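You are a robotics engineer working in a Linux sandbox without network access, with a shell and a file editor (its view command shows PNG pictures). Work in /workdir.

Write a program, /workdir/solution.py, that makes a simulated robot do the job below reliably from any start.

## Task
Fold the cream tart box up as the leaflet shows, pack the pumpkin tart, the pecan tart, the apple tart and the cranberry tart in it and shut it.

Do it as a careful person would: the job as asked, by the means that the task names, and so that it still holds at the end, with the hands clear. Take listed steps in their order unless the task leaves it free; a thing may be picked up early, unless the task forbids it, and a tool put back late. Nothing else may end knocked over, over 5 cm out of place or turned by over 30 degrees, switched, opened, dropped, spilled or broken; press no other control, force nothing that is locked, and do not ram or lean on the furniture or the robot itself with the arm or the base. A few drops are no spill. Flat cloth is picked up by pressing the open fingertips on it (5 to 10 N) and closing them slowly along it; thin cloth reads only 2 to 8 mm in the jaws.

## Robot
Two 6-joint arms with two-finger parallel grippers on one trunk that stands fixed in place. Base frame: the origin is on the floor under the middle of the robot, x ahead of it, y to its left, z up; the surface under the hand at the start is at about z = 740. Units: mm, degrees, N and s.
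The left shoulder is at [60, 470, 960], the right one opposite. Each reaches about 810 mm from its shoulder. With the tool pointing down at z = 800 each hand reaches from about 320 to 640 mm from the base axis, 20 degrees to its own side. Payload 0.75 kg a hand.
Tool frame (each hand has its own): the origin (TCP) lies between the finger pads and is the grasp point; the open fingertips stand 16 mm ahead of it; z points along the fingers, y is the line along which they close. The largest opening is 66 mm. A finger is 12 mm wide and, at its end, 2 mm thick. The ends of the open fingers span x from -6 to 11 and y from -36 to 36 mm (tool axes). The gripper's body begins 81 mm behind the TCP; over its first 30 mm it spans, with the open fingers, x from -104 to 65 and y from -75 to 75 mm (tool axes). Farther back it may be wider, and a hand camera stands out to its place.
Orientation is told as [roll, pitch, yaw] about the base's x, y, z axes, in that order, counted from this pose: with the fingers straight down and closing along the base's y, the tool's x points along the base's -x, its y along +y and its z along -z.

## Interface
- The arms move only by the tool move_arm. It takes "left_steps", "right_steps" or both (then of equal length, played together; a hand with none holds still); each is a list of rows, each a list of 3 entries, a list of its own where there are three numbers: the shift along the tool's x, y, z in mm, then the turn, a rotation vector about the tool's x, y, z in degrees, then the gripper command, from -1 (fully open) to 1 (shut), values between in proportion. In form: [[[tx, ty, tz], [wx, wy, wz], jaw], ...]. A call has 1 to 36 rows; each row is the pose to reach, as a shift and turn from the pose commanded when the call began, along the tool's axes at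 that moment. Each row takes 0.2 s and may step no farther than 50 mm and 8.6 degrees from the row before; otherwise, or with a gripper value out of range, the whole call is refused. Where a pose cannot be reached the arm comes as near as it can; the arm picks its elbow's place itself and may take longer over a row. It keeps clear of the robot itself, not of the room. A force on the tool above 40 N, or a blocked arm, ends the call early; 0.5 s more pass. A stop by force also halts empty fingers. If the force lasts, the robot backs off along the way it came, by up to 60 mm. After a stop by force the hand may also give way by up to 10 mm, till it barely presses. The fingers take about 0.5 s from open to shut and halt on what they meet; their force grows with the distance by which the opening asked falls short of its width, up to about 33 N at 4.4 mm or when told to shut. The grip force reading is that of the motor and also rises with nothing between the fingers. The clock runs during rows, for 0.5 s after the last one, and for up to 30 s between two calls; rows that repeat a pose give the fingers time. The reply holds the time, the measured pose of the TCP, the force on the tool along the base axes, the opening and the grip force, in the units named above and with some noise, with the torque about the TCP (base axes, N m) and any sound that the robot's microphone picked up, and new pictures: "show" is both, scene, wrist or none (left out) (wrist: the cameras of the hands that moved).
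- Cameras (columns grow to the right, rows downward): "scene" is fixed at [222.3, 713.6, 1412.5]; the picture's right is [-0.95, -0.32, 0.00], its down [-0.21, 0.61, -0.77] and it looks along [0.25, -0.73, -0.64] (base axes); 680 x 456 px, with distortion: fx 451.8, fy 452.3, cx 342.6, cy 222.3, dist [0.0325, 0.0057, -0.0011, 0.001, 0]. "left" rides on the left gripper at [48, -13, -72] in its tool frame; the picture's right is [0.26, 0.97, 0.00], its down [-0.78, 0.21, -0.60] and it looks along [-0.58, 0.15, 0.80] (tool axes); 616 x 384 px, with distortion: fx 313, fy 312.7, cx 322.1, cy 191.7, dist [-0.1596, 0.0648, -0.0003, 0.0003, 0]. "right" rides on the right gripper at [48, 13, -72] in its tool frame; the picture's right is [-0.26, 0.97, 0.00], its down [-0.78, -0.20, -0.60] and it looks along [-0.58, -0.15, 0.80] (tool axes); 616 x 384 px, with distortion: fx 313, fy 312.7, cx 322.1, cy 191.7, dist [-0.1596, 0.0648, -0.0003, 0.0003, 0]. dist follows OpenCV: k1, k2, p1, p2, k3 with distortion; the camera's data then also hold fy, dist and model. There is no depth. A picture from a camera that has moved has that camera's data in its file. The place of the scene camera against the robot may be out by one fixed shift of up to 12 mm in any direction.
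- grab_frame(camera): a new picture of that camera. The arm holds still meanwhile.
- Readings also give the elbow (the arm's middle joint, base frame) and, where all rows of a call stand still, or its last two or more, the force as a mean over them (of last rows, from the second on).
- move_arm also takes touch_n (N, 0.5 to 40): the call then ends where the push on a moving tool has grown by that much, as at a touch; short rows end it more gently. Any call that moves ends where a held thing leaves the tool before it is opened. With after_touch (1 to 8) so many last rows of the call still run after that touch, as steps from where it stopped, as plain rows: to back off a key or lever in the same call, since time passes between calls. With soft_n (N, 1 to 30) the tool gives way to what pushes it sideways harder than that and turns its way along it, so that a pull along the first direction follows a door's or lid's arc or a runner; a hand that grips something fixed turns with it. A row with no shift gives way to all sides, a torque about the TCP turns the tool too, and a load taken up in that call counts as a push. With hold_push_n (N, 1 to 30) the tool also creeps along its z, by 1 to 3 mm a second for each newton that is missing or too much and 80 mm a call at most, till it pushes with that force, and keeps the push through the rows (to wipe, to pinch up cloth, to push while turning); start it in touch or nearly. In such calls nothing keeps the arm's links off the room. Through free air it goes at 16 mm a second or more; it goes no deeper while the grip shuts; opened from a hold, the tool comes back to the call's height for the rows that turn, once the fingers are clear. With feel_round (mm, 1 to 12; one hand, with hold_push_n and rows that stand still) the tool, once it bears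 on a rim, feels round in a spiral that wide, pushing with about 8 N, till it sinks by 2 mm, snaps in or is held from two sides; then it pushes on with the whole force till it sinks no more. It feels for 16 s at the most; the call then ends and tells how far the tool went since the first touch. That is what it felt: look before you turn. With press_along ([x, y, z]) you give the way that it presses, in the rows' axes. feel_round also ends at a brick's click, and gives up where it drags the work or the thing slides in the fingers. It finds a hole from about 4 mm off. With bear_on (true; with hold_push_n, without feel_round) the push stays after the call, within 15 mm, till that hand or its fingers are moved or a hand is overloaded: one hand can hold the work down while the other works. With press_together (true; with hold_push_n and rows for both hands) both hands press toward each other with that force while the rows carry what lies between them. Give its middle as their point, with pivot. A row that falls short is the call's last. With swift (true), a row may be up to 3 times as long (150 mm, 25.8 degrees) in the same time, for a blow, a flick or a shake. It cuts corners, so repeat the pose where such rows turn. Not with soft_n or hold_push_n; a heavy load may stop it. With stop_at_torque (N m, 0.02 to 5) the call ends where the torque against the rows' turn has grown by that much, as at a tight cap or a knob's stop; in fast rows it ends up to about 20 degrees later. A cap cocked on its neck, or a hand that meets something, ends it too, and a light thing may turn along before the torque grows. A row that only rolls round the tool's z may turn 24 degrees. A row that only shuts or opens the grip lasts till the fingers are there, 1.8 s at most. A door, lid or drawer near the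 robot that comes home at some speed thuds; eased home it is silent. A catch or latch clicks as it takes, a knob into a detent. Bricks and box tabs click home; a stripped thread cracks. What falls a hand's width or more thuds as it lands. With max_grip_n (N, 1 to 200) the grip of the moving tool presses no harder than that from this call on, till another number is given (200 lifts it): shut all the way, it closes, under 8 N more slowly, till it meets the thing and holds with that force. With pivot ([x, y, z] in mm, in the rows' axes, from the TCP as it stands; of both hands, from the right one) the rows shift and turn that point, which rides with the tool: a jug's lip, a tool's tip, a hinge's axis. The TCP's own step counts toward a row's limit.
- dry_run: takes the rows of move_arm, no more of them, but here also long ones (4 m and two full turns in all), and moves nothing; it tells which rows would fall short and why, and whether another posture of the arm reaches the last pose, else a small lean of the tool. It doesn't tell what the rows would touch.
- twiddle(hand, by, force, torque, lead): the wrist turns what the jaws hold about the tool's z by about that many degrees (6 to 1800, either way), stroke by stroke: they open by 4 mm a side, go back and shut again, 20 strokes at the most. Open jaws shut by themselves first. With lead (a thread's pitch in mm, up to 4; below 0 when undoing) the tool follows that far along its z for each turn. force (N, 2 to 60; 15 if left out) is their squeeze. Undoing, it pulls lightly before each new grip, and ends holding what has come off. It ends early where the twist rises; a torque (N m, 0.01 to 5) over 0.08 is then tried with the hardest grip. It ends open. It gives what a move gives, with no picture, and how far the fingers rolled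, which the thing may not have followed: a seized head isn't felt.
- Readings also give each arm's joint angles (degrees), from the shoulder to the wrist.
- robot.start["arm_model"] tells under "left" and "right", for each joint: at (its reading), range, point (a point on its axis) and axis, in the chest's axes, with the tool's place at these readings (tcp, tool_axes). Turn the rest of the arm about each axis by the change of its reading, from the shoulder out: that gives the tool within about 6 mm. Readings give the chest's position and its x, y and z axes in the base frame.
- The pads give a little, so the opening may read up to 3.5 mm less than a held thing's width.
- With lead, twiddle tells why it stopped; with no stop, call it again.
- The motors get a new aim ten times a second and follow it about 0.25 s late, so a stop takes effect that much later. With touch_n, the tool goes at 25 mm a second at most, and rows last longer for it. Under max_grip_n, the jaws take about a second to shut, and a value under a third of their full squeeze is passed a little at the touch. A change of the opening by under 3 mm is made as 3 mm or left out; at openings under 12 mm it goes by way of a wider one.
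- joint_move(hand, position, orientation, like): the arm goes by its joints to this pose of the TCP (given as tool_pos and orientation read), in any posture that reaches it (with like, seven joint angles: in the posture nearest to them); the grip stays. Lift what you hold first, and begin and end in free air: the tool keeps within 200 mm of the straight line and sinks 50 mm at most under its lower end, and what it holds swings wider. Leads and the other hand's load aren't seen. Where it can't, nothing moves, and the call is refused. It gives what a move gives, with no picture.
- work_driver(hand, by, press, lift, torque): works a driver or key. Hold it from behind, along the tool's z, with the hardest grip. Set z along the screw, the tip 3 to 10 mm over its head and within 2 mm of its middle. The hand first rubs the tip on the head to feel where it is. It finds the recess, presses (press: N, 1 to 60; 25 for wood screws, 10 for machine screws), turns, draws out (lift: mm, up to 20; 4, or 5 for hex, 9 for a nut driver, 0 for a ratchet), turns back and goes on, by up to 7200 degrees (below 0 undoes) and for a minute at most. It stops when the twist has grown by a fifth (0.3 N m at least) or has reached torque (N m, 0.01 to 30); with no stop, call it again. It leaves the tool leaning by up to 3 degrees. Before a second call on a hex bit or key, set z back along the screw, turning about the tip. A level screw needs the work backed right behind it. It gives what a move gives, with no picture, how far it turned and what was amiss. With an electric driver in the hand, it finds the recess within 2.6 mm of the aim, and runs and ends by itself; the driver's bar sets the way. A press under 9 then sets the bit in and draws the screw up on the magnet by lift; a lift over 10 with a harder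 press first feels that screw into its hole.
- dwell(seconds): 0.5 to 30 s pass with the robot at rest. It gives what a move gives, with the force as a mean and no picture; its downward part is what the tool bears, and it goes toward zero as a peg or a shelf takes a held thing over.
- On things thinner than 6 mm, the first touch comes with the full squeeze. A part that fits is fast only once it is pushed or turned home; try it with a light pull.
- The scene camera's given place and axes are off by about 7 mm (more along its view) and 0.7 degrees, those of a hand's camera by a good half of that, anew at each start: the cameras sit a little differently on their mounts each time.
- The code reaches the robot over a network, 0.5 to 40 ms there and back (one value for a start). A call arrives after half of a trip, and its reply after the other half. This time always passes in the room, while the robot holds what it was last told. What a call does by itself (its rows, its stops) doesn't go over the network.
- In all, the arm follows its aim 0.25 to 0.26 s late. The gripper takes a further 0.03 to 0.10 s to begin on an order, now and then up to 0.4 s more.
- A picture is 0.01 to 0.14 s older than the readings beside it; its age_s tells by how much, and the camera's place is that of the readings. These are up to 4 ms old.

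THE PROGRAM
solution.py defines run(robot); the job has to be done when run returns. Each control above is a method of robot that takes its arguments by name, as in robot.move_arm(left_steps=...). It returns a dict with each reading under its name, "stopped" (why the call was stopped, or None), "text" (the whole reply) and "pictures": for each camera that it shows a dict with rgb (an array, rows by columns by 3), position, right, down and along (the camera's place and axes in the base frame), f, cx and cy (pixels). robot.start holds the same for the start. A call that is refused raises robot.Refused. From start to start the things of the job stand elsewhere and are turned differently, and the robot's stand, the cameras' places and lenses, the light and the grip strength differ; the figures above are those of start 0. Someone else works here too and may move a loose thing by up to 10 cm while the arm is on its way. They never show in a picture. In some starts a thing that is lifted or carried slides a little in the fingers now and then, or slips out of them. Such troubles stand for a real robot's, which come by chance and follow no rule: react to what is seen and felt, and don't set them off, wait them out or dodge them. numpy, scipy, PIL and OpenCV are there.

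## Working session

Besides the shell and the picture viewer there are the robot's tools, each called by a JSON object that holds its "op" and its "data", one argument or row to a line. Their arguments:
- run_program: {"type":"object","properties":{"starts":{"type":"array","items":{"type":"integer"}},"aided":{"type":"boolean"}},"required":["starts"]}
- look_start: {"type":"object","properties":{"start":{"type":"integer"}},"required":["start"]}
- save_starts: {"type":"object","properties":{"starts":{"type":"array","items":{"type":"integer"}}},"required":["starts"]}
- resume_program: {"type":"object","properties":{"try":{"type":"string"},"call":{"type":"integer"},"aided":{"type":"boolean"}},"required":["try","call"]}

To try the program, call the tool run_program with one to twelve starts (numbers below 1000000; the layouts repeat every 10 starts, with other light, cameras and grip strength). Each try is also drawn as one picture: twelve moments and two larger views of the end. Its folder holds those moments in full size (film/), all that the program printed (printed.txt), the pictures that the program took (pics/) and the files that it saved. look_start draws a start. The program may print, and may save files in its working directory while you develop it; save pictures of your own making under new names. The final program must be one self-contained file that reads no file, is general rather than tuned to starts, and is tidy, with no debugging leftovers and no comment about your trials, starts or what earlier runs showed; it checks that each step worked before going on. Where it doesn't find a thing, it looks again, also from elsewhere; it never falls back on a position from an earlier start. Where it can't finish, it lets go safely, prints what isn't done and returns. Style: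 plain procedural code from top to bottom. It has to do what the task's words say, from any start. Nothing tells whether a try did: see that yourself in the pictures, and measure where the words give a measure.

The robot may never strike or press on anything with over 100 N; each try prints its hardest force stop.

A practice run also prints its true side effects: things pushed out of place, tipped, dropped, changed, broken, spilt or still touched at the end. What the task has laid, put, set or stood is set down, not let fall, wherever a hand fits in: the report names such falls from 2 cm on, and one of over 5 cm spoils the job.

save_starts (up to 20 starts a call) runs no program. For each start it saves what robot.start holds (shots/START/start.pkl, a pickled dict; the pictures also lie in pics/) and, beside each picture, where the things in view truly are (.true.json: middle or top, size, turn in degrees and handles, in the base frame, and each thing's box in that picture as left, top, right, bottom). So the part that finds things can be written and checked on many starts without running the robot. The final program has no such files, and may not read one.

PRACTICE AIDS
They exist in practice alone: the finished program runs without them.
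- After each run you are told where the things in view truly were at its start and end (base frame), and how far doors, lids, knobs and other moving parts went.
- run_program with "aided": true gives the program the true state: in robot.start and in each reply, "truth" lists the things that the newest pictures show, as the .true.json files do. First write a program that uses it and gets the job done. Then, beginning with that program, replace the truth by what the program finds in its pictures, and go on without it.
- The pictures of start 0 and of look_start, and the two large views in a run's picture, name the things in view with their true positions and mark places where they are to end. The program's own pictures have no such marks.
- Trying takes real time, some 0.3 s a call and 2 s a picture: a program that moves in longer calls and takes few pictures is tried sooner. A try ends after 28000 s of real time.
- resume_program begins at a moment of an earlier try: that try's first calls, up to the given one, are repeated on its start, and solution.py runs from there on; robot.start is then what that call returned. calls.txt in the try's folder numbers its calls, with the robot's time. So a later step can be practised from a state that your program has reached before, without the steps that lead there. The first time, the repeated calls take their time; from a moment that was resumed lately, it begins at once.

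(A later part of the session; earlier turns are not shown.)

{"op": "run_program", "data": {
  "starts": [30,31,32,33,34,35,36,37,38,39],
  "aided": true
}}

```text
start 30: the program ran to its end; ended at 1421 s after 896 calls; force stops 1, the hardest at 48 N; side effects: none; picture: runs/088_start30/film.png
truly, at the start (base frame, mm): cream tart box middle [425.0, 19.0, 741.0], turned 13.0 degrees; pumpkin tart middle [360.0, -273.0, 762.0], turned -77.0 degrees; cream tart box inside top [424.0, 21.0, 743.0], turned 13.0 degrees; pecan tart middle [379.0, -356.0, 762.0], turned -37.0 degrees; apple tart middle [454.0, -252.0, 762.0], turned 3.0 degrees; cranberry tart middle [472.0, -335.0, 762.0], turned 43.0 degrees; serving board middle [416.0, -304.0, 746.0], turned -77.0 degrees; cream tart box left side middle [321.0, -5.0, 741.0], turned to 0.0 degrees (shut 90.0, open 0.0); cream tart box left back ear middle [296.0, 99.0, 741.0], turned to 0.0 degrees (shut 90.0, open 0.0); cream tart box inner wall middle [463.0, -141.0, 741.0], turned to -0.0 degrees (shut 90.0, open 0.0); cream tart box left front ear middle [345.0, -110.0, 741.0], turned to -0.0 degrees (shut 90.0, open 0.0); cream tart box wall top middle [456.0, -113.0, 741.0], turned to -0.0 degrees (shut 90.0, open 0.0); cream tart box back wall middle [400.0, 124.0, 741.0], turned to -0.0 degrees (shut 90.0, open 0.0); cream tart box front wall middle [449.0, -85.0, 741.0], turned to -0.0 degrees (shut 90.0, open 0.0); cream tart box left lid wing middle [282.0, 204.0, 741.0], turned to 0.0 degrees (shut 90.0, open 0.0); cream tart box lid middle [377.0, 223.0, 741.0], turned to 0.0 degrees (shut 90.0, open 0.0)
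truly, at the end (base frame, mm): cream tart box middle [366.0, -73.0, 741.0], turned -3.0 degrees; pumpkin tart middle [396.0, -103.0, 753.0], turned -75.0 degrees; cream tart box inside top [366.0, -72.0, 743.0], turned -3.0 degrees; pecan tart middle [334.0, -97.0, 753.0], turned -35.0 degrees; apple tart middle [401.0, -39.0, 753.0], turned 3.0 degrees; cranberry tart middle [335.0, -35.0, 753.0], turned 44.0 degrees; cream tart box lid flap middle [377.0, 144.0, 903.0], turned to 67.0 degrees (shut 90.0, open 0.0); serving board middle [416.0, -304.0, 746.0], turned -77.0 degrees; cream tart box wall top middle [361.0, -152.0, 793.0], turned to 89.5 degrees (shut 90.0, open 0.0); cream tart box left lid wing middle [296.0, 93.0, 843.0], turned to 84.8 degrees (shut 90.0, open 0.0); cream tart box lid middle [375.0, 101.0, 828.0], turned to 12.6 degrees (shut 90.0, open 0.0); cream tart box front wall middle [361.0, -155.0, 767.0], turned to 89.4 degrees (shut 90.0, open 0.0); cream tart box left front ear middle [309.0, -149.0, 767.0], turned to 89.6 degrees (shut 90.0, open 0.0); cream tart box inner wall middle [361.0, -148.0, 767.0], turned to 89.7 degrees (shut 90.0, open 0.0); cream tart box right lid wing middle [451.0, 85.0, 843.0], turned to 91.4 degrees (shut 90.0, open 0.0); cream tart box left side middle [284.0, -69.0, 767.0], turned to 89.2 degrees (shut 90.0, open 0.0)
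truly, parts that move: cream tart box left side turns from 90 (shut) to 0 (open) degrees: 0 at the start, 0 to 158.1 on the way, 89.2 at the end; cream tart box left back ear turns from 90 (shut) to 0 (open) degrees: 0 at the start, -69.5 to 156.6 on the way, 89.4 at the end; cream tart box inner wall turns from 90 (shut) to 0 (open) degrees: -0 at the start, -0 to 110.1 on the way, 89.7 at the end; cream tart box left front ear turns from 90 (shut) to 0 (open) degrees: -0 at the start, -69.5 to 154.5 on the way, 89.6 at the end; cream tart box wall top turns from 90 (shut) to 0 (open) degrees: -0 at the start, -0 to 95.4 on the way, 89.5 at the end; cream tart box back wall turns from 90 (shut) to 0 (open) degrees: -0 at the start, -0.5 to 90.5 on the way, 35.1 at the end; cream tart box front wall turns from 90 (shut) to 0 (open) degrees: -0 at the start, -0.5 to 90.5 on the way, 89.4 at the end; cream tart box left lid wing turns from 90 (shut) to 0 (open) degrees: 0 at the start, 0 to 157.6 on the way, 84.8 at the end

start 31: the program ran to its end; ended at 1383 s after 991 calls; force stops 1, the hardest at 50 N; side effects: tart box roll is still touched; picture: runs/088_start31/film.png
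truly, at the start (base frame, mm): cream tart box middle [472.0, 46.0, 741.0], turned -2.0 degrees; pumpkin tart middle [427.0, -244.0, 762.0], turned -94.0 degrees; cream tart box inside top [472.0, 47.0, 743.0], turned -2.0 degrees; pecan tart middle [422.0, -330.0, 762.0], turned -54.0 degrees; apple tart middle [523.0, -250.0, 762.0], turned -14.0 degrees; cranberry tart middle [518.0, -336.0, 762.0], turned 26.0 degrees; serving board middle [472.0, -290.0, 746.0], turned -94.0 degrees; cream tart box left side middle [364.0, 50.0, 741.0], turned to -0.0 degrees (shut 90.0, open 0.0); cream tart box left front ear middle [361.0, -58.0, 741.0], turned to -0.0 degrees (shut 90.0, open 0.0); cream tart box left back ear middle [369.0, 156.0, 741.0], turned to 0.0 degrees (shut 90.0, open 0.0); cream tart box inner wall middle [465.0, -119.0, 741.0], turned to -0.0 degrees (shut 90.0, open 0.0); cream tart box front wall middle [467.0, -62.0, 741.0], turned to -0.0 degrees (shut 90.0, open 0.0); cream tart box wall top middle [466.0, -90.0, 741.0], turned to -0.0 degrees (shut 90.0, open 0.0); cream tart box back wall middle [476.0, 153.0, 741.0], turned to -0.0 degrees (shut 90.0, open 0.0); cream tart box left lid wing middle [383.0, 262.0, 741.0], turned to 0.0 degrees (shut 90.0, open 0.0); cream tart box right front ear middle [574.0, -66.0, 741.0], turned to -0.0 degrees (shut 90.0, open 0.0)
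truly, at the end (base frame, mm): cream tart box middle [368.0, -75.0, 779.0], turned -16.0 degrees; cream tart box wall top middle [355.0, -120.0, 860.0], turned to 90.1 degrees (shut 90.0, open 0.0); cream tart box front wall middle [351.0, -134.0, 839.0], turned to 89.4 degrees (shut 90.0, open 0.0); cream tart box inner wall middle [352.0, -128.0, 836.0], turned to 89.1 degrees (shut 90.0, open 0.0); cream tart box left side middle [292.0, -42.0, 802.0], turned to 89.7 degrees (shut 90.0, open 0.0); cream tart box right side middle [449.0, -87.0, 802.0], turned to 89.7 degrees (shut 90.0, open 0.0); cream tart box left back ear middle [340.0, 20.0, 765.0], turned to 84.1 degrees (shut 90.0, open 0.0); cream tart box back wall middle [395.0, 19.0, 742.0], turned to 28.1 degrees (shut 90.0, open 0.0); serving board middle [472.0, -290.0, 746.0], turned -94.0 degrees; cream tart box lid middle [423.0, 115.0, 758.0], turned to 11.1 degrees (shut 90.0, open 0.0); cream tart box left lid wing middle [346.0, 136.0, 778.0], turned to 84.3 degrees (shut 90.0, open 0.0); cream tart box lid flap middle [444.0, 191.0, 795.0], turned to 67.7 degrees (shut 90.0, open 0.0); box leaflet middle [716.0, 90.0, 873.0], turned -91.0 degrees
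truly, parts that move: cream tart box left side turns from 90 (shut) to 0 (open) degrees: -0 at the start, -0 to 159.6 on the way, 89.7 at the end; cream tart box left front ear turns from 90 (shut) to 0 (open) degrees: -0 at the start, -74.3 to 160 on the way, 89.6 at the end; cream tart box left back ear turns from 90 (shut) to 0 (open) degrees: 0 at the start, -74.3 to 159.3 on the way, 84.1 at the end; cream tart box inner wall turns from 90 (shut) to 0 (open) degrees: -0 at the start, -0 to 108.1 on the way, 89.1 at the end; cream tart box front wall turns from 90 (shut) to 0 (open) degrees: -0 at the start, -0 to 90.5 on the way, 89.4 at the end; cream tart box wall top turns from 90 (shut) to 0 (open) degrees: -0 at the start, -0 to 110.7 on the way, 90.1 at the end; cream tart box back wall turns from 90 (shut) to 0 (open) degrees: -0 at the start, -0.9 to 90.5 on the way, 28.1 at the end; cream tart box left lid wing turns from 90 (shut) to 0 (open) degrees: 0 at the start, 0 to 155.4 on the way, 84.3 at the end

start 32: the program ran to its end; ended at 1499 s after 975 calls; force stops 1, the hardest at 40 N; side effects: none; picture: runs/088_start32/film.png
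truly, at the start (base frame, mm): cream tart box middle [482.0, 13.0, 741.0], turned 14.0 degrees; pumpkin tart middle [403.0, -270.0, 762.0], turned -68.0 degrees; cream tart box inside top [482.0, 15.0, 743.0], turned 14.0 degrees; pecan tart middle [436.0, -350.0, 762.0], turned -28.0 degrees; apple tart middle [492.0, -234.0, 762.0], turned 12.0 degrees; cranberry tart middle [524.0, -313.0, 762.0], turned 52.0 degrees; cream tart box left side middle [379.0, -14.0, 741.0], turned to -0.0 degrees (shut 90.0, open 0.0); cream tart box left back ear middle [352.0, 90.0, 741.0], turned to 0.0 degrees (shut 90.0, open 0.0); serving board middle [464.0, -292.0, 746.0], turned -68.0 degrees; cream tart box left front ear middle [405.0, -118.0, 741.0], turned to -0.0 degrees (shut 90.0, open 0.0); cream tart box back wall middle [456.0, 117.0, 741.0], turned to -0.0 degrees (shut 90.0, open 0.0); cream tart box left lid wing middle [336.0, 195.0, 741.0], turned to 0.0 degrees (shut 90.0, open 0.0); cream tart box front wall middle [509.0, -91.0, 741.0], turned to -0.0 degrees (shut 90.0, open 0.0); cream tart box wall top middle [516.0, -119.0, 741.0], turned to -0.0 degrees (shut 90.0, open 0.0); cream tart box lid middle [430.0, 216.0, 741.0], turned to 0.0 degrees (shut 90.0, open 0.0); cream tart box inner wall middle [523.0, -146.0, 741.0], turned to -0.0 degrees (shut 90.0, open 0.0)
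truly, at the end (base frame, mm): cream tart box middle [379.0, -44.0, 741.0], turned -5.0 degrees; serving board middle [464.0, -292.0, 746.0], turned -68.0 degrees; cream tart box wall top middle [371.0, -122.0, 793.0], turned to 89.9 degrees (shut 90.0, open 0.0); cream tart box front wall middle [371.0, -126.0, 767.0], turned to 89.4 degrees (shut 90.0, open 0.0); cream tart box left front ear middle [319.0, -117.0, 767.0], turned to 89.6 degrees (shut 90.0, open 0.0); cream tart box inner wall middle [372.0, -118.0, 767.0], turned to 89.3 degrees (shut 90.0, open 0.0); cream tart box lid flap middle [372.0, -114.0, 769.0], turned to 86.2 degrees (shut 90.0, open 0.0); cream tart box lid middle [379.0, -37.0, 791.0], turned to 93.5 degrees (shut 90.0, open 0.0); cream tart box left lid wing middle [302.0, -33.0, 771.0], turned to 88.0 degrees (shut 90.0, open 0.0); cream tart box left side middle [297.0, -37.0, 767.0], turned to 89.5 degrees (shut 90.0, open 0.0); cream tart box left back ear middle [333.0, 39.0, 767.0], turned to 89.4 degrees (shut 90.0, open 0.0); cream tart box right side middle [460.0, -52.0, 767.0], turned to 89.5 degrees (shut 90.0, open 0.0); cream tart box back wall middle [386.0, 38.0, 767.0], turned to 87.6 degrees (shut 90.0, open 0.0)
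truly, parts that move: cream tart box left side turns from 90 (shut) to 0 (open) degrees: -0 at the start, -0 to 158.2 on the way, 89.5 at the end; cream tart box left back ear turns from 90 (shut) to 0 (open) degrees: 0 at the start, -69.7 to 155 on the way, 89.4 at the end; cream tart box left front ear turns from 90 (shut) to 0 (open) degrees: -0 at the start, -69.7 to 155.1 on the way, 89.6 at the end; cream tart box back wall turns from 90 (shut) to 0 (open) degrees: -0 at the start, -0.7 to 90.5 on the way, 87.6 at the end; cream tart box left lid wing turns from 90 (shut) to 0 (open) degrees: 0 at the start, 0 to 157.6 on the way, 88 at the end; cream tart box front wall turns from 90 (shut) to 0 (open) degrees: -0 at the start, -0.1 to 90.5 on the way, 89.4 at the end; cream tart box wall top turns from 90 (shut) to 0 (open) degrees: -0 at the start, -0 to 102.7 on the way, 89.9 at the end; cream tart box lid turns from 90 (shut) to 0 (open) degrees: 0 at the start, -0.2 to 93.5 on the way, 93.5 at the end

start 33: the program ran to its end; ended at 1466 s after 940 calls; force stops 0; side effects: none; picture: runs/088_start33/film.png
truly, at the start (base frame, mm): cream tart box middle [424.0, 103.0, 741.0], turned 24.0 degrees; pumpkin tart middle [367.0, -231.0, 762.0], turned -102.0 degrees; cream tart box inside top [423.0, 105.0, 743.0], turned 24.0 degrees; pecan tart middle [349.0, -315.0, 762.0], turned -62.0 degrees; apple tart middle [461.0, -252.0, 762.0], turned -22.0 degrees; cranberry tart middle [443.0, -336.0, 762.0], turned 18.0 degrees; cream tart box left side middle [326.0, 59.0, 741.0], turned to -0.0 degrees (shut 90.0, open 0.0); cream tart box left front ear middle [371.0, -39.0, 741.0], turned to -0.0 degrees (shut 90.0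, open 0.0); serving board middle [405.0, -283.0, 746.0], turned -102.0 degrees; cream tart box front wall middle [468.0, 5.0, 741.0], turned to -0.0 degrees (shut 90.0, open 0.0); cream tart box wall top middle [480.0, -21.0, 741.0], turned to -0.0 degrees (shut 90.0, open 0.0); cream tart box left back ear middle [282.0, 156.0, 741.0], turned to 0.0 degrees (shut 90.0, open 0.0); cream tart box inner wall middle [492.0, -47.0, 741.0], turned to -0.0 degrees (shut 90.0, open 0.0); cream tart box back wall middle [379.0, 201.0, 741.0], turned to -0.0 degrees (shut 90.0, open 0.0); cream tart box right side middle [521.0, 148.0, 741.0], turned to -0.0 degrees (shut 90.0, open 0.0); cream tart box right front ear middle [566.0, 50.0, 741.0], turned to -0.0 degrees (shut 90.0, open 0.0)
truly, at the end (base frame, mm): cream tart box middle [345.0, -61.0, 741.0], turned 10.0 degrees; pumpkin tart middle [381.0, -102.0, 753.0], turned -99.0 degrees; cream tart box inside top [345.0, -59.0, 743.0], turned 10.0 degrees; pecan tart middle [323.0, -113.0, 753.0], turned -67.0 degrees; apple tart middle [375.0, -51.0, 753.0], turned -31.0 degrees; cranberry tart middle [311.0, -62.0, 753.0], turned 24.0 degrees; cream tart box lid flap middle [313.0, 127.0, 921.0], turned to 68.8 degrees (shut 90.0, open 0.0); serving board middle [405.0, -283.0, 746.0], turned -102.0 degrees; cream tart box lid middle [318.0, 98.0, 840.0], turned to 13.8 degrees (shut 90.0, open 0.0); cream tart box right lid wing middle [397.0, 96.0, 854.0], turned to 86.1 degrees (shut 90.0, open 0.0); cream tart box wall top middle [358.0, -138.0, 793.0], turned to 88.1 degrees (shut 90.0, open 0.0); cream tart box left lid wing middle [243.0, 70.0, 854.0], turned to 85.6 degrees (shut 90.0, open 0.0); cream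 tart box front wall middle [359.0, -142.0, 767.0], turned to 89.4 degrees (shut 90.0, open 0.0); cream tart box inner wall middle [358.0, -135.0, 768.0], turned to 91.1 degrees (shut 90.0, open 0.0); cream tart box left side middle [264.0, -75.0, 767.0], turned to 89.1 degrees (shut 90.0, open 0.0); cream tart box back wall middle [328.0, 38.0, 759.0], turned to 43.0 degrees (shut 90.0, open 0.0)
truly, parts that move: cream tart box left side turns from 90 (shut) to 0 (open) degrees: -0 at the start, -0 to 156.6 on the way, 89.1 at the end; cream tart box left front ear turns from 90 (shut) to 0 (open) degrees: -0 at the start, -64.5 to 152.1 on the way, 89.6 at the end; cream tart box front wall turns from 90 (shut) to 0 (open) degrees: -0 at the start, -0.6 to 90.6 on the way, 89.4 at the end; cream tart box wall top turns from 90 (shut) to 0 (open) degrees: -0 at the start, -0 to 93.6 on the way, 88.1 at the end; cream tart box left back ear turns from 90 (shut) to 0 (open) degrees: 0 at the start, -64.4 to 156.8 on the way, 89.8 at the end; cream tart box inner wall turns from 90 (shut) to 0 (open) degrees: -0 at the start, -0 to 115.4 on the way, 91.1 at the end; cream tart box back wall turns from 90 (shut) to 0 (open) degrees: -0 at the start, -1.8 to 91.4 on the way, 43 at the end; cream tart box right side turns from 90 (shut) to 0 (open) degrees: -0 at the start, -0 to 159.4 on the way, 89.2 at the end

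start 34: the program ran to its end; ended at 1398 s after 896 calls; force stops 0; side effects: none; picture: runs/088_start34/film.png
truly, at the start (base frame, mm): cream tart box middle [465.0, 39.0, 741.0], turned 0.0 degrees; pumpkin tart middle [363.0, -298.0, 762.0], turned -77.0 degrees; cream tart box inside top [465.0, 40.0, 743.0], turned 0.0 degrees; pecan tart middle [382.0, -382.0, 762.0], turned -37.0 degrees; apple tart middle [457.0, -277.0, 762.0], turned 3.0 degrees; cranberry tart middle [476.0, -361.0, 762.0], turned 43.0 degrees; cream tart box left front ear middle [357.0, -68.0, 741.0], turned to -0.0 degrees (shut 90.0, open 0.0); cream tart box left side middle [357.0, 40.0, 741.0], turned to -0.0 degrees (shut 90.0, open 0.0); cream tart box front wall middle [464.0, -69.0, 741.0], turned to -0.0 degrees (shut 90.0, open 0.0); cream tart box wall top middle [463.0, -97.0, 741.0], turned to -0.0 degrees (shut 90.0, open 0.0); cream tart box left back ear middle [358.0, 146.0, 741.0], turned to 0.0 degrees (shut 90.0, open 0.0); cream tart box inner wall middle [463.0, -126.0, 741.0], turned to -0.0 degrees (shut 90.0, open 0.0); serving board middle [420.0, -329.0, 746.0], turned -77.0 degrees; cream tart box back wall middle [465.0, 146.0, 741.0], turned to -0.0 degrees (shut 90.0, open 0.0); cream tart box right front ear middle [571.0, -70.0, 741.0], turned to -0.0 degrees (shut 90.0, open 0.0); cream tart box right side middle [572.0, 38.0, 741.0], turned to -0.0 degrees (shut 90.0, open 0.0)
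truly, at the end (base frame, mm): cream tart box middle [386.0, -53.0, 741.0], turned 5.0 degrees; pumpkin tart middle [420.0, -97.0, 753.0], turned -76.0 degrees; cream tart box inside top [386.0, -51.0, 743.0], turned 5.0 degrees; pecan tart middle [359.0, -102.0, 753.0], turned -44.0 degrees; apple tart middle [417.0, -45.0, 753.0], turned 1.0 degrees; cranberry tart middle [352.0, -51.0, 753.0], turned 46.0 degrees; cream tart box lid flap middle [366.0, 171.0, 896.0], turned to 68.6 degrees (shut 90.0, open 0.0); serving board middle [420.0, -329.0, 746.0], turned -77.0 degrees; cream tart box lid middle [370.0, 125.0, 823.0], turned to 11.2 degrees (shut 90.0, open 0.0); cream tart box left lid wing middle [293.0, 107.0, 840.0], turned to 85.5 degrees (shut 90.0, open 0.0); cream tart box right lid wing middle [449.0, 121.0, 840.0], turned to 85.6 degrees (shut 90.0, open 0.0); cream tart box wall top middle [393.0, -131.0, 792.0], turned to 92.3 degrees (shut 90.0, open 0.0); cream tart box front wall middle [393.0, -134.0, 767.0], turned to 89.4 degrees (shut 90.0, open 0.0); cream tart box inner wall middle [393.0, -127.0, 767.0], turned to 86.9 degrees (shut 90.0, open 0.0); cream tart box left side middle [305.0, -60.0, 767.0], turned to 89.5 degrees (shut 90.0, open 0.0); cream tart box back wall middle [377.0, 50.0, 756.0], turned to 33.5 degrees (shut 90.0, open 0.0)
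truly, parts that move: cream tart box left front ear turns from 90 (shut) to 0 (open) degrees: -0 at the start, -71.4 to 159.4 on the way, 89.6 at the end; cream tart box left side turns from 90 (shut) to 0 (open) degrees: -0 at the start, -0 to 158.7 on the way, 89.5 at the end; cream tart box front wall turns from 90 (shut) to 0 (open) degrees: -0 at the start, -0.1 to 90.6 on the way, 89.4 at the end; cream tart box wall top turns from 90 (shut) to 0 (open) degrees: -0 at the start, -0.2 to 94.1 on the way, 92.3 at the end; cream tart box left back ear turns from 90 (shut) to 0 (open) degrees: 0 at the start, -71.3 to 158.1 on the way, 90.7 at the end; cream tart box inner wall turns from 90 (shut) to 0 (open) degrees: -0 at the start, -0 to 107.9 on the way, 86.9 at the end; cream tart box back wall turns from 90 (shut) to 0 (open) degrees: -0 at the start, -0.8 to 91.3 on the way, 33.5 at the end; cream tart box right front ear turns from 90 (shut) to 0 (open) degrees: -0 at the start, -73.7 to 151.2 on the way, 89.6 at the end

start 35: the program ran to its end; ended at 1517 s after 980 calls; force stops 0; side effects: tart box on the floor; picture: runs/088_start35/film.png
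truly, at the start (base frame, mm): cream tart box middle [314.0, 139.0, 741.0], turned 15.0 degrees; pumpkin tart middle [510.0, -91.0, 762.0], turned -43.0 degrees; cream tart box inside top [314.0, 140.0, 743.0], turned 15.0 degrees; pecan tart middle [573.0, -149.0, 762.0], turned -3.0 degrees; apple tart middle [575.0, -20.0, 762.0], turned 37.0 degrees; cranberry tart middle [638.0, -78.0, 762.0], turned 77.0 degrees; cream tart box right side middle [417.0, 167.0, 741.0], turned to -0.0 degrees (shut 90.0, open 0.0); cream tart box back wall middle [286.0, 242.0, 741.0], turned to -0.0 degrees (shut 90.0, open 0.0); cream tart box front wall middle [342.0, 35.0, 741.0], turned to -0.0 degrees (shut 90.0, open 0.0); cream tart box left side middle [211.0, 110.0, 741.0], turned to -0.0 degrees (shut 90.0, open 0.0); cream tart box wall top middle [350.0, 7.0, 741.0], turned to -0.0 degrees (shut 90.0, open 0.0); cream tart box right back ear middle [389.0, 270.0, 741.0], turned to 0.0 degrees (shut 90.0, open 0.0); cream tart box right front ear middle [446.0, 63.0, 741.0], turned to -0.0 degrees (shut 90.0, open 0.0); cream tart box left back ear middle [183.0, 213.0, 741.0], turned to 0.0 degrees (shut 90.0, open 0.0); cream tart box left front ear middle [239.0, 7.0, 741.0], turned to -0.0 degrees (shut 90.0, open 0.0); cream tart box inner wall middle [358.0, -20.0, 741.0], turned to 0.0 degrees (shut 90.0, open 0.0)
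truly, at the end (base frame, mm): box leaflet middle [606.0, 402.0, 873.0], turned -57.0 degrees
truly, parts that move: cream tart box right side turns from 90 (shut) to 0 (open) degrees: -0 at the start, -0 to 159.3 on the way, 89 at the end; cream tart box back wall turns from 90 (shut) to 0 (open) degrees: -0 at the start, -0.5 to 91.4 on the way, 34.3 at the end; cream tart box front wall turns from 90 (shut) to 0 (open) degrees: -0 at the start, -0.1 to 90.6 on the way, 89.7 at the end; cream tart box left side turns from 90 (shut) to 0 (open) degrees: -0 at the start, -0 to 158 on the way, 88.4 at the end; cream tart box wall top turns from 90 (shut) to 0 (open) degrees: -0 at the start, -0 to 107.6 on the way, 73.6 at the end; cream tart box right back ear turns from 90 (shut) to 0 (open) degrees: 0 at the start, -73.4 to 156.9 on the way, 84.8 at the end; cream tart box right front ear turns from 90 (shut) to 0 (open) degrees: -0 at the start, -73.4 to 148.9 on the way, 89.6 at the end; cream tart box left back ear turns from 90 (shut) to 0 (open) degrees: 0 at the start, -69 to 157.2 on the way, 84.6 at the end

start 36: the program ran to its end; ended at 1171 s after 725 calls; force stops 0; side effects: none; picture: runs/088_start36/film.png
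truly, at the start (base frame, mm): cream tart box middle [419.0, 138.0, 741.0], turned 62.0 degrees; pumpkin tart middle [526.0, -133.0, 762.0], turned -38.0 degrees; cream tart box inside top [418.0, 139.0, 743.0], turned 62.0 degrees; pecan tart middle [594.0, -185.0, 762.0], turned 2.0 degrees; apple tart middle [585.0, -57.0, 762.0], turned 42.0 degrees; cranberry tart middle [653.0, -109.0, 762.0], turned 82.0 degrees; cream tart box left back ear middle [275.0, 94.0, 741.0], turned to 0.0 degrees (shut 90.0, open 0.0); cream tart box back wall middle [324.0, 188.0, 741.0], turned to -0.0 degrees (shut 90.0, open 0.0); cream tart box left side middle [369.0, 43.0, 741.0], turned to -0.0 degrees (shut 90.0, open 0.0); cream tart box left lid wing middle [186.0, 152.0, 741.0], turned to 0.0 degrees (shut 90.0, open 0.0); cream tart box lid middle [234.0, 236.0, 741.0], turned to 0.0 degrees (shut 90.0, open 0.0); cream tart box right back ear middle [375.0, 283.0, 741.0], turned to 0.0 degrees (shut 90.0, open 0.0); cream tart box right side middle [469.0, 233.0, 741.0], turned to -0.0 degrees (shut 90.0, open 0.0); cream tart box front wall middle [514.0, 88.0, 741.0], turned to -0.0 degrees (shut 90.0, open 0.0); cream tart box left front ear middle [464.0, -7.0, 741.0], turned to -0.0 degrees (shut 90.0, open 0.0); cream tart box right lid wing middle [277.0, 323.0, 741.0], turned to 0.0 degrees (shut 90.0, open 0.0)
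truly, at the end (base frame, mm): cream tart box middle [393.0, 72.0, 742.0], turned 15.0 degrees; pumpkin tart middle [526.0, -133.0, 762.0], turned -38.0 degrees; cream tart box inside top [392.0, 73.0, 743.0], turned 15.0 degrees; pecan tart middle [594.0, -185.0, 762.0], turned 2.0 degrees; apple tart middle [585.0, -57.0, 762.0], turned 42.0 degrees; cranberry tart middle [653.0, -109.0, 762.0], turned 82.0 degrees; cream tart box lid flap middle [314.0, 368.0, 741.0], turned to 0.0 degrees (shut 90.0, open 0.0); cream tart box lid middle [339.0, 274.0, 741.0], turned to 0.0 degrees (shut 90.0, open 0.0); cream tart box right lid wing middle [431.0, 302.0, 742.0], turned to 0.1 degrees (shut 90.0, open 0.0); cream tart box left lid wing middle [245.0, 252.0, 742.0], turned to 0.0 degrees (shut 90.0, open 0.0); cream tart box right back ear middle [423.0, 162.0, 766.0], turned to 87.2 degrees (shut 90.0, open 0.0); cream tart box back wall middle [365.0, 175.0, 741.0], turned to -0.0 degrees (shut 90.0, open 0.0); cream tart box left back ear middle [322.0, 134.0, 766.0], turned to 89.1 degrees (shut 90.0, open 0.0); box leaflet middle [606.0, 454.0, 873.0], turned -49.0 degrees; cream tart box right side middle [471.0, 93.0, 767.0], turned to 91.8 degrees (shut 90.0, open 0.0); cream tart box left side middle [314.0, 51.0, 767.0], turned to 91.1 degrees (shut 90.0, open 0.0)
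truly, parts that move: cream tart box left back ear turns from 90 (shut) to 0 (open) degrees: 0 at the start, -71.4 to 156.7 on the way, 89.1 at the end; cream tart box back wall turns from 90 (shut) to 0 (open) degrees: -0 at the start, -0.2 to 0.2 on the way, -0 at the end; cream tart box left side turns from 90 (shut) to 0 (open) degrees: -0 at the start, -0 to 158.7 on the way, 91.1 at the end; cream tart box left lid wing turns from 90 (shut) to 0 (open) degrees: 0 at the start, 0 to 0 on the way, 0 at the end; cream tart box lid turns from 90 (shut) to 0 (open) degrees: 0 at the start, -0.1 to 0.2 on the way, 0 at the end; cream tart box right back ear turns from 90 (shut) to 0 (open) degrees: 0 at the start, -74.2 to 156.8 on the way, 87.2 at the end; cream tart box right side turns from 90 (shut) to 0 (open) degrees: -0 at the start, -0 to 159.6 on the way, 91.8 at the end; cream tart box front wall turns from 90 (shut) to 0 (open) degrees: -0 at the start, -0.2 to 90.7 on the way, 42.8 at the end

start 37: the program ran to its end; ended at 1470 s after 973 calls; force stops 0; side effects: none; picture: runs/088_start37/film.png
truly, at the start (base frame, mm): cream tart box middle [403.0, 24.0, 741.0], turned -10.0 degrees; pumpkin tart middle [439.0, -222.0, 762.0], turned -102.0 degrees; cream tart box inside top [404.0, 26.0, 743.0], turned -10.0 degrees; pecan tart middle [421.0, -306.0, 762.0], turned -62.0 degrees; apple tart middle [533.0, -242.0, 762.0], turned -22.0 degrees; cranberry tart middle [515.0, -326.0, 762.0], turned 18.0 degrees; cream tart box left side middle [298.0, 42.0, 741.0], turned to -0.0 degrees (shut 90.0, open 0.0); cream tart box left back ear middle [316.0, 147.0, 741.0], turned to 0.0 degrees (shut 90.0, open 0.0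); cream tart box back wall middle [421.0, 130.0, 741.0], turned to -0.0 degrees (shut 90.0, open 0.0); cream tart box left front ear middle [280.0, -64.0, 741.0], turned to -0.0 degrees (shut 90.0, open 0.0); cream tart box front wall middle [385.0, -82.0, 741.0], turned to -0.0 degrees (shut 90.0, open 0.0); serving board middle [477.0, -274.0, 746.0], turned -102.0 degrees; cream tart box wall top middle [380.0, -110.0, 741.0], turned to -0.0 degrees (shut 90.0, open 0.0); cream tart box right side middle [509.0, 6.0, 741.0], turned to -0.0 degrees (shut 90.0, open 0.0); cream tart box inner wall middle [376.0, -138.0, 741.0], turned to -0.0 degrees (shut 90.0, open 0.0); cream tart box right back ear middle [527.0, 111.0, 741.0], turned to 0.0 degrees (shut 90.0, open 0.0)
truly, at the end (base frame, mm): cream tart box middle [369.0, -71.0, 741.0], turned -15.0 degrees; pumpkin tart middle [392.0, -103.0, 753.0], turned -99.0 degrees; cream tart box inside top [369.0, -69.0, 743.0], turned -15.0 degrees; pecan tart middle [331.0, -88.0, 753.0], turned -41.0 degrees; apple tart middle [410.0, -42.0, 753.0], turned -20.0 degrees; cranberry tart middle [347.0, -26.0, 753.0], turned 20.0 degrees; cream tart box lid flap middle [419.0, 112.0, 914.0], turned to 85.9 degrees (shut 90.0, open 0.0); cream tart box left lid wing middle [332.0, 94.0, 851.0], turned to 85.5 degrees (shut 90.0, open 0.0); cream tart box wall top middle [348.0, -147.0, 792.0], turned to 93.2 degrees (shut 90.0, open 0.0); cream tart box front wall middle [347.0, -150.0, 767.0], turned to 89.5 degrees (shut 90.0, open 0.0); serving board middle [477.0, -274.0, 746.0], turned -102.0 degrees; cream tart box inner wall middle [349.0, -143.0, 767.0], turned to 86.0 degrees (shut 90.0, open 0.0); cream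 tart box lid middle [412.0, 87.0, 837.0], turned to 17.4 degrees (shut 90.0, open 0.0); cream tart box right lid wing middle [485.0, 52.0, 851.0], turned to 82.3 degrees (shut 90.0, open 0.0); cream tart box right side middle [447.0, -92.0, 767.0], turned to 89.7 degrees (shut 90.0, open 0.0); cream tart box left side middle [290.0, -49.0, 767.0], turned to 89.7 degrees (shut 90.0, open 0.0)
truly, parts that move: cream tart box left side turns from 90 (shut) to 0 (open) degrees: -0 at the start, -0 to 159.3 on the way, 89.7 at the end; cream tart box left back ear turns from 90 (shut) to 0 (open) degrees: 0 at the start, -73.3 to 158.9 on the way, 90.8 at the end; cream tart box back wall turns from 90 (shut) to 0 (open) degrees: -0 at the start, -0.1 to 90.7 on the way, 38.8 at the end; cream tart box left front ear turns from 90 (shut) to 0 (open) degrees: -0 at the start, -73.4 to 157.9 on the way, 89.6 at the end; cream tart box front wall turns from 90 (shut) to 0 (open) degrees: -0 at the start, -0.3 to 90.5 on the way, 89.5 at the end; cream tart box wall top turns from 90 (shut) to 0 (open) degrees: -0 at the start, -0 to 100.8 on the way, 93.2 at the end; cream tart box right side turns from 90 (shut) to 0 (open) degrees: -0 at the start, -0 to 159.5 on the way, 89.7 at the end; cream tart box inner wall turns from 90 (shut) to 0 (open) degrees: -0 at the start, -0.1 to 108.7 on the way, 86 at the end

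start 38: the program ran to its end; ended at 1226 s after 770 calls; force stops 0; side effects: none; picture: runs/088_start38/film.png
truly, at the start (base frame, mm): cream tart box middle [424.0, 154.0, 741.0], turned 67.0 degrees; pumpkin tart middle [530.0, -94.0, 762.0], turned -49.0 degrees; cream tart box inside top [422.0, 155.0, 743.0], turned 67.0 degrees; pecan tart middle [587.0, -159.0, 762.0], turned -9.0 degrees; apple tart middle [602.0, -31.0, 762.0], turned 31.0 degrees; cranberry tart middle [659.0, -95.0, 762.0], turned 71.0 degrees; cream tart box back wall middle [325.0, 195.0, 741.0], turned to -0.0 degrees (shut 90.0, open 0.0); cream tart box left side middle [383.0, 55.0, 741.0], turned to -0.0 degrees (shut 90.0, open 0.0); cream tart box right side middle [465.0, 253.0, 741.0], turned to -0.0 degrees (shut 90.0, open 0.0); cream tart box left back ear middle [284.0, 96.0, 741.0], turned to 0.0 degrees (shut 90.0, open 0.0); cream tart box right back ear middle [366.0, 294.0, 741.0], turned to 0.0 degrees (shut 90.0, open 0.0); cream tart box front wall middle [523.0, 113.0, 741.0], turned to -0.0 degrees (shut 90.0, open 0.0); cream tart box lid middle [230.0, 235.0, 741.0], turned to 0.0 degrees (shut 90.0, open 0.0); cream tart box wall top middle [549.0, 102.0, 741.0], turned to -0.0 degrees (shut 90.0, open 0.0); cream tart box left front ear middle [482.0, 14.0, 741.0], turned to -0.0 degrees (shut 90.0, open 0.0); cream tart box right front ear middle [564.0, 212.0, 741.0], turned to -0.0 degrees (shut 90.0, open 0.0)
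truly, at the end (base frame, mm): cream tart box middle [333.0, 92.0, 742.0], turned -8.0 degrees; pumpkin tart middle [530.0, -94.0, 762.0], turned -49.0 degrees; cream tart box inside top [333.0, 94.0, 743.0], turned -8.0 degrees; pecan tart middle [587.0, -159.0, 762.0], turned -9.0 degrees; apple tart middle [602.0, -31.0, 762.0], turned 31.0 degrees; cranberry tart middle [659.0, -95.0, 762.0], turned 71.0 degrees; cream tart box lid middle [363.0, 299.0, 741.0], turned to -0.0 degrees (shut 90.0, open 0.0); cream tart box left lid wing middle [268.0, 316.0, 742.0], turned to 0.0 degrees (shut 90.0, open 0.0); cream tart box lid flap middle [377.0, 396.0, 742.0], turned to 0.0 degrees (shut 90.0, open 0.0); cream tart box left back ear middle [293.0, 180.0, 766.0], turned to 83.6 degrees (shut 90.0, open 0.0); cream tart box right lid wing middle [459.0, 289.0, 742.0], turned to 0.1 degrees (shut 90.0, open 0.0); cream tart box back wall middle [348.0, 198.0, 741.0], turned to -0.0 degrees (shut 90.0, open 0.0); cream tart box right back ear middle [396.0, 165.0, 766.0], turned to 83.4 degrees (shut 90.0, open 0.0); box leaflet middle [626.0, 359.0, 873.0], turned -55.0 degrees; cream tart box left side middle [253.0, 104.0, 767.0], turned to 91.8 degrees (shut 90.0, open 0.0); cream tart box right side middle [413.0, 81.0, 767.0], turned to 91.7 degrees (shut 90.0, open 0.0)
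truly, parts that move: cream tart box back wall turns from 90 (shut) to 0 (open) degrees: -0 at the start, -0.7 to 0.1 on the way, -0 at the end; cream tart box left side turns from 90 (shut) to 0 (open) degrees: -0 at the start, -0 to 154.9 on the way, 91.8 at the end; cream tart box right side turns from 90 (shut) to 0 (open) degrees: -0 at the start, -0 to 160 on the way, 91.7 at the end; cream tart box left back ear turns from 90 (shut) to 0 (open) degrees: 0 at the start, -59.2 to 157.6 on the way, 83.6 at the end; cream tart box right back ear turns from 90 (shut) to 0 (open) degrees: 0 at the start, -75.7 to 158.2 on the way, 83.4 at the end; cream tart box front wall turns from 90 (shut) to 0 (open) degrees: -0 at the start, -0.1 to 90.6 on the way, 50 at the end; cream tart box lid turns from 90 (shut) to 0 (open) degrees: 0 at the start, -0.1 to 0.2 on the way, -0 at the end; cream tart box wall top turns from 90 (shut) to 0 (open) degrees: -0 at the start, -0 to 77.4 on the way, 26.2 at the end

start 39: the program ran to its end; ended at 1494 s after 965 calls; force stops 0; side effects: none; picture: runs/088_start39/film.png
truly, at the start (base frame, mm): cream tart box middle [448.0, 55.0, 741.0], turned 19.0 degrees; pumpkin tart middle [365.0, -245.0, 762.0], turned -96.0 degrees; cream tart box inside top [447.0, 57.0, 743.0], turned 19.0 degrees; pecan tart middle [356.0, -330.0, 762.0], turned -56.0 degrees; apple tart middle [460.0, -255.0, 762.0], turned -16.0 degrees; cranberry tart middle [451.0, -340.0, 762.0], turned 24.0 degrees; cream tart box left side middle [347.0, 20.0, 741.0], turned to -0.0 degrees (shut 90.0, open 0.0); cream tart box left front ear middle [383.0, -82.0, 741.0], turned to -0.0 degrees (shut 90.0, open 0.0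); cream tart box left back ear middle [311.0, 121.0, 741.0], turned to 0.0 degrees (shut 90.0, open 0.0); cream tart box front wall middle [483.0, -46.0, 741.0], turned to -0.0 degrees (shut 90.0, open 0.0); cream tart box wall top middle [493.0, -73.0, 741.0], turned to -0.0 degrees (shut 90.0, open 0.0); cream tart box back wall middle [412.0, 157.0, 741.0], turned to -0.0 degrees (shut 90.0, open 0.0); cream tart box inner wall middle [502.0, -100.0, 741.0], turned to -0.0 degrees (shut 90.0, open 0.0); cream tart box left lid wing middle [286.0, 224.0, 741.0], turned to 0.0 degrees (shut 90.0, open 0.0); serving board middle [408.0, -292.0, 746.0], turned -96.0 degrees; cream tart box right side middle [549.0, 91.0, 741.0], turned to -0.0 degrees (shut 90.0, open 0.0)
truly, at the end (base frame, mm): cream tart box middle [377.0, -63.0, 741.0], turned 5.0 degrees; pumpkin tart middle [413.0, -107.0, 753.0], turned -94.0 degrees; cream tart box inside top [377.0, -61.0, 743.0], turned 5.0 degrees; pecan tart middle [350.0, -112.0, 753.0], turned -55.0 degrees; apple tart middle [406.0, -56.0, 753.0], turned -24.0 degrees; cranberry tart middle [343.0, -61.0, 753.0], turned 16.0 degrees; cream tart box lid flap middle [360.0, 131.0, 921.0], turned to 62.9 degrees (shut 90.0, open 0.0); serving board middle [408.0, -292.0, 746.0], turned -96.0 degrees; cream tart box lid middle [363.0, 99.0, 840.0], turned to 13.7 degrees (shut 90.0, open 0.0); cream tart box wall top middle [385.0, -141.0, 793.0], turned to 86.3 degrees (shut 90.0, open 0.0); cream tart box left lid wing middle [286.0, 77.0, 853.0], turned to 86.2 degrees (shut 90.0, open 0.0); cream tart box front wall middle [385.0, -144.0, 767.0], turned to 89.4 degrees (shut 90.0, open 0.0); cream tart box inner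 wall middle [384.0, -137.0, 768.0], turned to 92.8 degrees (shut 90.0, open 0.0); cream tart box left side middle [296.0, -70.0, 767.0], turned to 89.1 degrees (shut 90.0, open 0.0); cream tart box right side middle [459.0, -55.0, 767.0], turned to 89.1 degrees (shut 90.0, open 0.0); cream tart box back wall middle [368.0, 37.0, 759.0], turned to 42.5 degrees (shut 90.0, open 0.0)
truly, parts that move: cream tart box left side turns from 90 (shut) to 0 (open) degrees: -0 at the start, -0 to 158.4 on the way, 89.1 at the end; cream tart box left front ear turns from 90 (shut) to 0 (open) degrees: -0 at the start, -70.3 to 155.9 on the way, 89.6 at the end; cream tart box left back ear turns from 90 (shut) to 0 (open) degrees: 0 at the start, -70.3 to 154.9 on the way, 88.7 at the end; cream tart box front wall turns from 90 (shut) to 0 (open) degrees: -0 at the start, -0.8 to 90.6 on the way, 89.4 at the end; cream tart box wall top turns from 90 (shut) to 0 (open) degrees: -0 at the start, -0 to 95.5 on the way, 86.3 at the end; cream tart box back wall turns from 90 (shut) to 0 (open) degrees: -0 at the start, -0.5 to 91.4 on the way, 42.5 at the end; cream tart box inner wall turns from 90 (shut) to 0 (open) degrees: -0 at the start, -0 to 121 on the way, 92.8 at the end; cream tart box left lid wing turns from 90 (shut) to 0 (open) degrees: 0 at the start, 0 to 158.6 on the way, 86.2 at the end
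```

```bash
cd /workdir && cat s.sh && for s in 30 32; do echo == $s; ./s.sh 088_start$s 20 200 | cut -c1-220 | head -70; done
```

```text
#!/bin/bash
# s.sh run from_step : compact log
for r in /workdir/runs/$1*; do echo "== $(basename $r)"; awk -v f=${2:-0} '/^[0-9]+ /{k=$1; line=$0; if(k>=f) print; next} (k>=f && !/^   hand|OVERRIDE/) || /Trying|GIVING|FAILED|Trace|Error|Backing/{ if(k<f && line){print line; line=""}; print}' $r/out.txt | cut -c1-${3:-150}; done
== 30
== 088_start30
20 shut the lid n 816 t 1350
      r tips [-107  106] [-107  106] want [-108  106] [-108  106] F [-2  0] [0 2] box [-2. -1.  0.] BW 22 L 10 LF 67 LLW 85 RLW 92 LBE 89 RBE 89 826
      r tips [-77  67] [-77  67] want [-78  68] [-78  68] F [-2  1] [-1  1] box [-2. -1.  0.] BW 22 L 10 LF 67 LLW 85 RLW 92 LBE 89 RBE 89 829
      r tips [-76  56] [-76  56] want [-78  56] [-78  56] F [-1  2] [-1  2] box [-2. -1.  0.] BW 22 L 10 LF 67 LLW 85 RLW 92 LBE 89 RBE 89 832
      r tips [-77  55] [-77  55] want [-78  56] [-78  56] F [ 4 20] [0 1] box [-2. -1.  0.] BW 22 L 10 LF 67 LLW 85 RLW 92 LBE 89 RBE 89 835
      l tips [303  89] [303  89] want [302  90] [302  90] F [ 0 -2] [ 4 20] box [-2. -1.  0.] BW 22 L 10 LF 67 LLW 85 RLW 92 LBE 89 RBE 89 838
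      l tips [253  66] [253  66] want [253  66] [253  66] F [1 1] [ 4 20] box [-2. -1.  0.] BW 22 L 10 LF 67 LLW 85 RLW 92 LBE 89 RBE 89 841
      l tips [213 128] [213 128] want [212 127] [212 127] F [-1 -3] [ 3 20] box [-2. -1.  0.] BW 35 L 14 LF 67 LLW 85 RLW 92 LBE 89 RBE 89 844
      l tips [116 177] [116 177] want [115 177] [115 177] F [ 1 -2] [ 2 22] box [-2. -1.  0.] BW 65 L 20 LF 67 LLW 85 RLW 92 LBE 89 RBE 89 847
      l tips [ 48 177] [ 48 177] want [ 48 176] [ 48 176] F [2 1] [ 2 21] box [-2. -1.  0.] BW 83 L 25 LF 67 LLW 85 RLW 92 LBE 89 RBE 89 850
      hold [-2.4 -0.6  0. ] BW 83 L 25 n 852
      l tips [114 178] [114 178] want [113 178] [113 178] F [-3 -2] [ 3 21] box [-2. -1.  0.] BW 65 L 21 LF 67 LLW 85 RLW 92 LBE 89 RBE 89 855
      l tips [153 163] [153 163] want [152 161] [152 161] F [0 0] [ 4 21] box [-2. -1.  0.] BW 53 L 18 LF 67 LLW 85 RLW 92 LBE 89 RBE 89 858
      l tips [126  52] [126  52] want [121  52] [121  52] F [2 3] [ 3 21] box [-2. -2.  0.] BW 48 L 15 LF 67 LLW 85 RLW 92 LBE 89 RBE 89 861
      l tips [107  55] [107  55] want [105  55] [105  55] F [3 2] [ 2 21] box [-2. -2.  0.] BW 65 L 15 LF 67 LLW 85 RLW 92 LBE 89 RBE 89 864
      l tips [89 51] [89 51] want [90 46] [90 46] F [4 7] [ 4 20] box [-2. -2.  0.] BW 84 L 15 LF 67 LLW 85 RLW 92 LBE 89 RBE 89 867
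      l tips [85 45] [85 45] want [84 45] [84 45] F [3 1] [ 2 21] box [-2. -2.  0.] BW 89 L 15 LF 67 LLW 85 RLW 92 LBE 89 RBE 90 870
Trying to shut the lid: the left arm was stopped: stopped in row 5 (right hand): the force on the tool passed its limit at 48 N (the readings are from after the stop); the commanded pose is now the me
   look 4 [374.7 -72.9  -3.3] err [-0.3 -0.1 -0.4] BW 37/35 LF 66/67 n 891
GIVING UP too many tries
calls 896 robot s 1421.4 real s 2877 cpu 263 13:10:55
== 32
== 088_start32
12 fold the back wall n 501 t 861
Trying to fold the back wall: the left arm was stopped: stopped in row 6 (left hand): the force on the tool passed its limit at 40 N (the readings are from after the stop); the commanded pose is now t
20 shut the lid n 837 t 1396
      r tips [-107  108] [-107  108] want [-108  106] [-108  106] F [-1  0] [-1  1] box [-0. -1.  0.] BW 24 L 11 LF 62 LLW 86 RLW 84 LBE 89 RBE 90 847
      r tips [-77  68] [-77  68] want [-78  68] [-78  68] F [-2  1] [0 2] box [-0. -1.  0.] BW 24 L 11 LF 62 LLW 86 RLW 84 LBE 89 RBE 90 850
      r tips [-76  56] [-76  56] want [-78  56] [-78  56] F [-2  2] [0 1] box [-0. -1.  0.] BW 24 L 11 LF 62 LLW 86 RLW 84 LBE 89 RBE 90 853
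      r tips [-76  54] [-76  54] want [-78  56] [-78  56] F [ 4 17] [0 1] box [-0. -2.  0.] BW 24 L 11 LF 62 LLW 86 RLW 84 LBE 89 RBE 90 856
      l tips [299 102] [299 102] want [297 102] [297 102] F [ 0 -3] [ 4 18] box [-0. -2.  0.] BW 24 L 11 LF 62 LLW 86 RLW 84 LBE 89 RBE 90 859
      l tips [251  75] [251  75] want [249  76] [249  76] F [1 1] [ 3 18] box [-0. -2.  0.] BW 24 L 11 LF 62 LLW 86 RLW 84 LBE 89 RBE 90 862
      l tips [209 134] [209 134] want [206 134] [206 134] F [ 0 -2] [ 4 19] box [-0. -2.  0.] BW 36 L 14 LF 62 LLW 86 RLW 84 LBE 89 RBE 90 865
      l tips [118 176] [118 176] want [115 177] [115 177] F [ 1 -3] [ 3 19] box [-0. -2.  0.] BW 64 L 20 LF 63 LLW 86 RLW 84 LBE 89 RBE 90 868
      l tips [ 49 175] [ 49 175] want [ 48 176] [ 48 176] F [3 1] [ 3 19] box [-0. -2.  0.] BW 83 L 25 LF 63 LLW 86 RLW 84 LBE 89 RBE 90 871
      hold [-1.2 -2.5  0.3] BW 83 L 25 n 873
      l tips [115 178] [115 178] want [113 178] [113 178] F [-1 -3] [ 4 18] box [-1. -3.  0.] BW 65 L 21 LF 63 LLW 86 RLW 84 LBE 89 RBE 90 876
      l tips [157 164] [157 164] want [152 161] [152 161] F [0 0] [ 4 18] box [-1. -4.  0.] BW 53 L 18 LF 63 LLW 86 RLW 84 LBE 89 RBE 90 879
      l tips [127  52] [127  52] want [121  52] [121  52] F [2 2] [ 3 18] box [-1. -4.  0.] BW 48 L 16 LF 63 LLW 86 RLW 84 LBE 89 RBE 90 882
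      l tips [108  55] [108  55] want [105  55] [105  55] F [2 2] [ 3 20] box [-1. -4.  0.] BW 66 L 16 LF 63 LLW 86 RLW 84 LBE 89 RBE 90 885
      l tips [93 50] [93 50] want [90 46] [90 46] F [4 6] [ 3 18] box [-1. -4.  0.] BW 82 L 15 LF 63 LLW 86 RLW 84 LBE 89 RBE 90 888
      l tips [87 44] [87 44] want [84 45] [84 45] F [3 2] [ 3 19] box [-1. -4.  0.] BW 88 L 15 LF 63 LLW 86 RLW 84 LBE 90 RBE 90 891
      l tips [57 96] [83 39] want [57 95] [83 37] F [ 4 -3] [ 0 22] box [-1. -4.  0.] BW 90 L 30 LF 63 LLW 86 RLW 84 LBE 91 RBE 90 894
      l tips [48 89] [83 37] want [49 89] [83 37] F [ 5 -2] [ 0 21] box [-1. -4.  0.] BW 90 L 43 LF 63 LLW 86 RLW 85 LBE 91 RBE 90 897
      l tips [44 85] [85 36] want [44 84] [83 37] F [ 2 -1] [ 1 20] box [-1. -4.  0.] BW 90 L 50 LF 63 LLW 87 RLW 87 LBE 91 RBE 90 900
      l tips [44 81] [86 38] want [41 80] [83 37] F [1 0] [ 2 18] box [-1. -5.  0.] BW 90 L 54 LF 63 LLW 87 RLW 87 LBE 91 RBE 90 903
      r tips [-73  57] [-73  57] want [-78  56] [-78  56] F [ 0 -2] [ 1 -1] box [-1. -5.  0.] BW 90 L 54 LF 63 LLW 87 RLW 87 LBE 91 RBE 90 906
      r tips [-79  67] [-79  67] want [-84  66] [-84  66] F [ 2 -4] [2 0] box [-1. -5.  0.] BW 90 L 54 LF 63 LLW 87 RLW 87 LBE 91 RBE 90 909
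      r tips [-112   78] [-112   78] want [-118   76] [-118   76] F [ 3 -2] [2 1] box [-1. -6.  0.] BW 90 L 53 LF 63 LLW 87 RLW 87 LBE 91 RBE 90 912
      r tips [-113  132] [-113  132] want [-118  131] [-118  131] F [ 0 -3] [1 0] box [-1. -6.  0.] BW 90 L 53 LF 63 LLW 87 RLW 87 LBE 91 RBE 90 915
      l tips [42 75] [87 38] want [38 73] [83 37] F [1 2] [ 1 -2] box [-1. -6.  0.] BW 90 L 62 LF 63 LLW 87 RLW 87 LBE 91 RBE 90 918
      r tips [-73 126] [-13 133] want [-79 127] [-18 133] F [-3  0] [3 1] box [-1. -6.  0.] BW 90 L 61 LF 63 LLW 87 RLW 87 LBE 91 RBE 90 921
      r tips [-83  98] [-29 104] want [-89  98] [-35 103] F [0 2] [1 0] box [-1. -6.  0.] BW 90 L 65 LF 66 LLW 87 RLW 87 LBE 91 RBE 90 924
      r tips [-77  91] [-30 104] want [-82  90] [-35 103] F [ 4 -1] [1 0] box [-1. -6.  0.] BW 90 L 65 LF 78 LLW 87 RLW 87 LBE 91 RBE 90 927
      r tips [-66  81] [-31 102] want [-71  79] [-36 101] F [ 2 -2] [1 0] box [-1. -6.  0.] BW 87 L 70 LF 98 LLW 87 RLW 87 LBE 91 RBE 90 930
      r tips [-61  74] [-33  98] want [-65  74] [-36  99] F [-1  3] [3 1] box [-1. -6.  0.] BW 86 L 73 LF 109 LLW 88 RLW 87 LBE 91 RBE 90 933
      r tips [-65  65] [-37  88] want [-67  66] [-40  89] F [-1  1] [0 0] box [-1. -6.  0.] BW 87 L 77 LF 104 LLW 88 RLW 87 LBE 91 RBE 90 936
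      r tips [-65  64] [-37  80] want [-69  63] [-42  80] F [-3  2] [1 0] box [ 0. -5.  0.] BW 87 L 81 LF 105 LLW 88 RLW 87 LBE 91 RBE 90 939
      r tips [-85  68] [-35  81] want [-92  66] [-42  80] F [-1  2] [0 0] box [ 0. -5.  0.] BW 88 L 79 LF 94 LLW 88 RLW 87 LBE 91 RBE 90 942
      r tips [-88  54] [-38  68] want [-94  53] [-44  67] F [1 2] [1 0] box [ 0. -5.  0.] BW 88 L 85 LF 93 LLW 88 RLW 87 LBE 91 RBE 90 945
      r tips [-89  39] [-39  52] want [-95  38] [-45  51] F [-1  2] [1 1] box [ 0. -5.  0.] BW 88 L 92 LF 88 LLW 88 RLW 87 LBE 91 RBE 90 948
      hold [-0.3 -5.5  0.3] BW 90 L 92 LF 88 n 951
      l tips [ 71 109] [116  73] want [ 66 109] [111  72] F [-3 -2] [1 2] box [ 0. -5.  0.] BW 90 L 92 LF 88 LLW 88 RLW 87 LBE 91 RBE 90 954
   look 4 [380.1 -52.6  -5.9] err [-0.8  1.1 -0.6] BW 89/88 L 93/94 LF 72/86! LBE 86/89 LLW 83/88! RBE 87/90 RLW 82/88! n 974
DONE clicks 2
calls 975 robot s 1498.9 real s 3020 cpu 257 13:10:53
```

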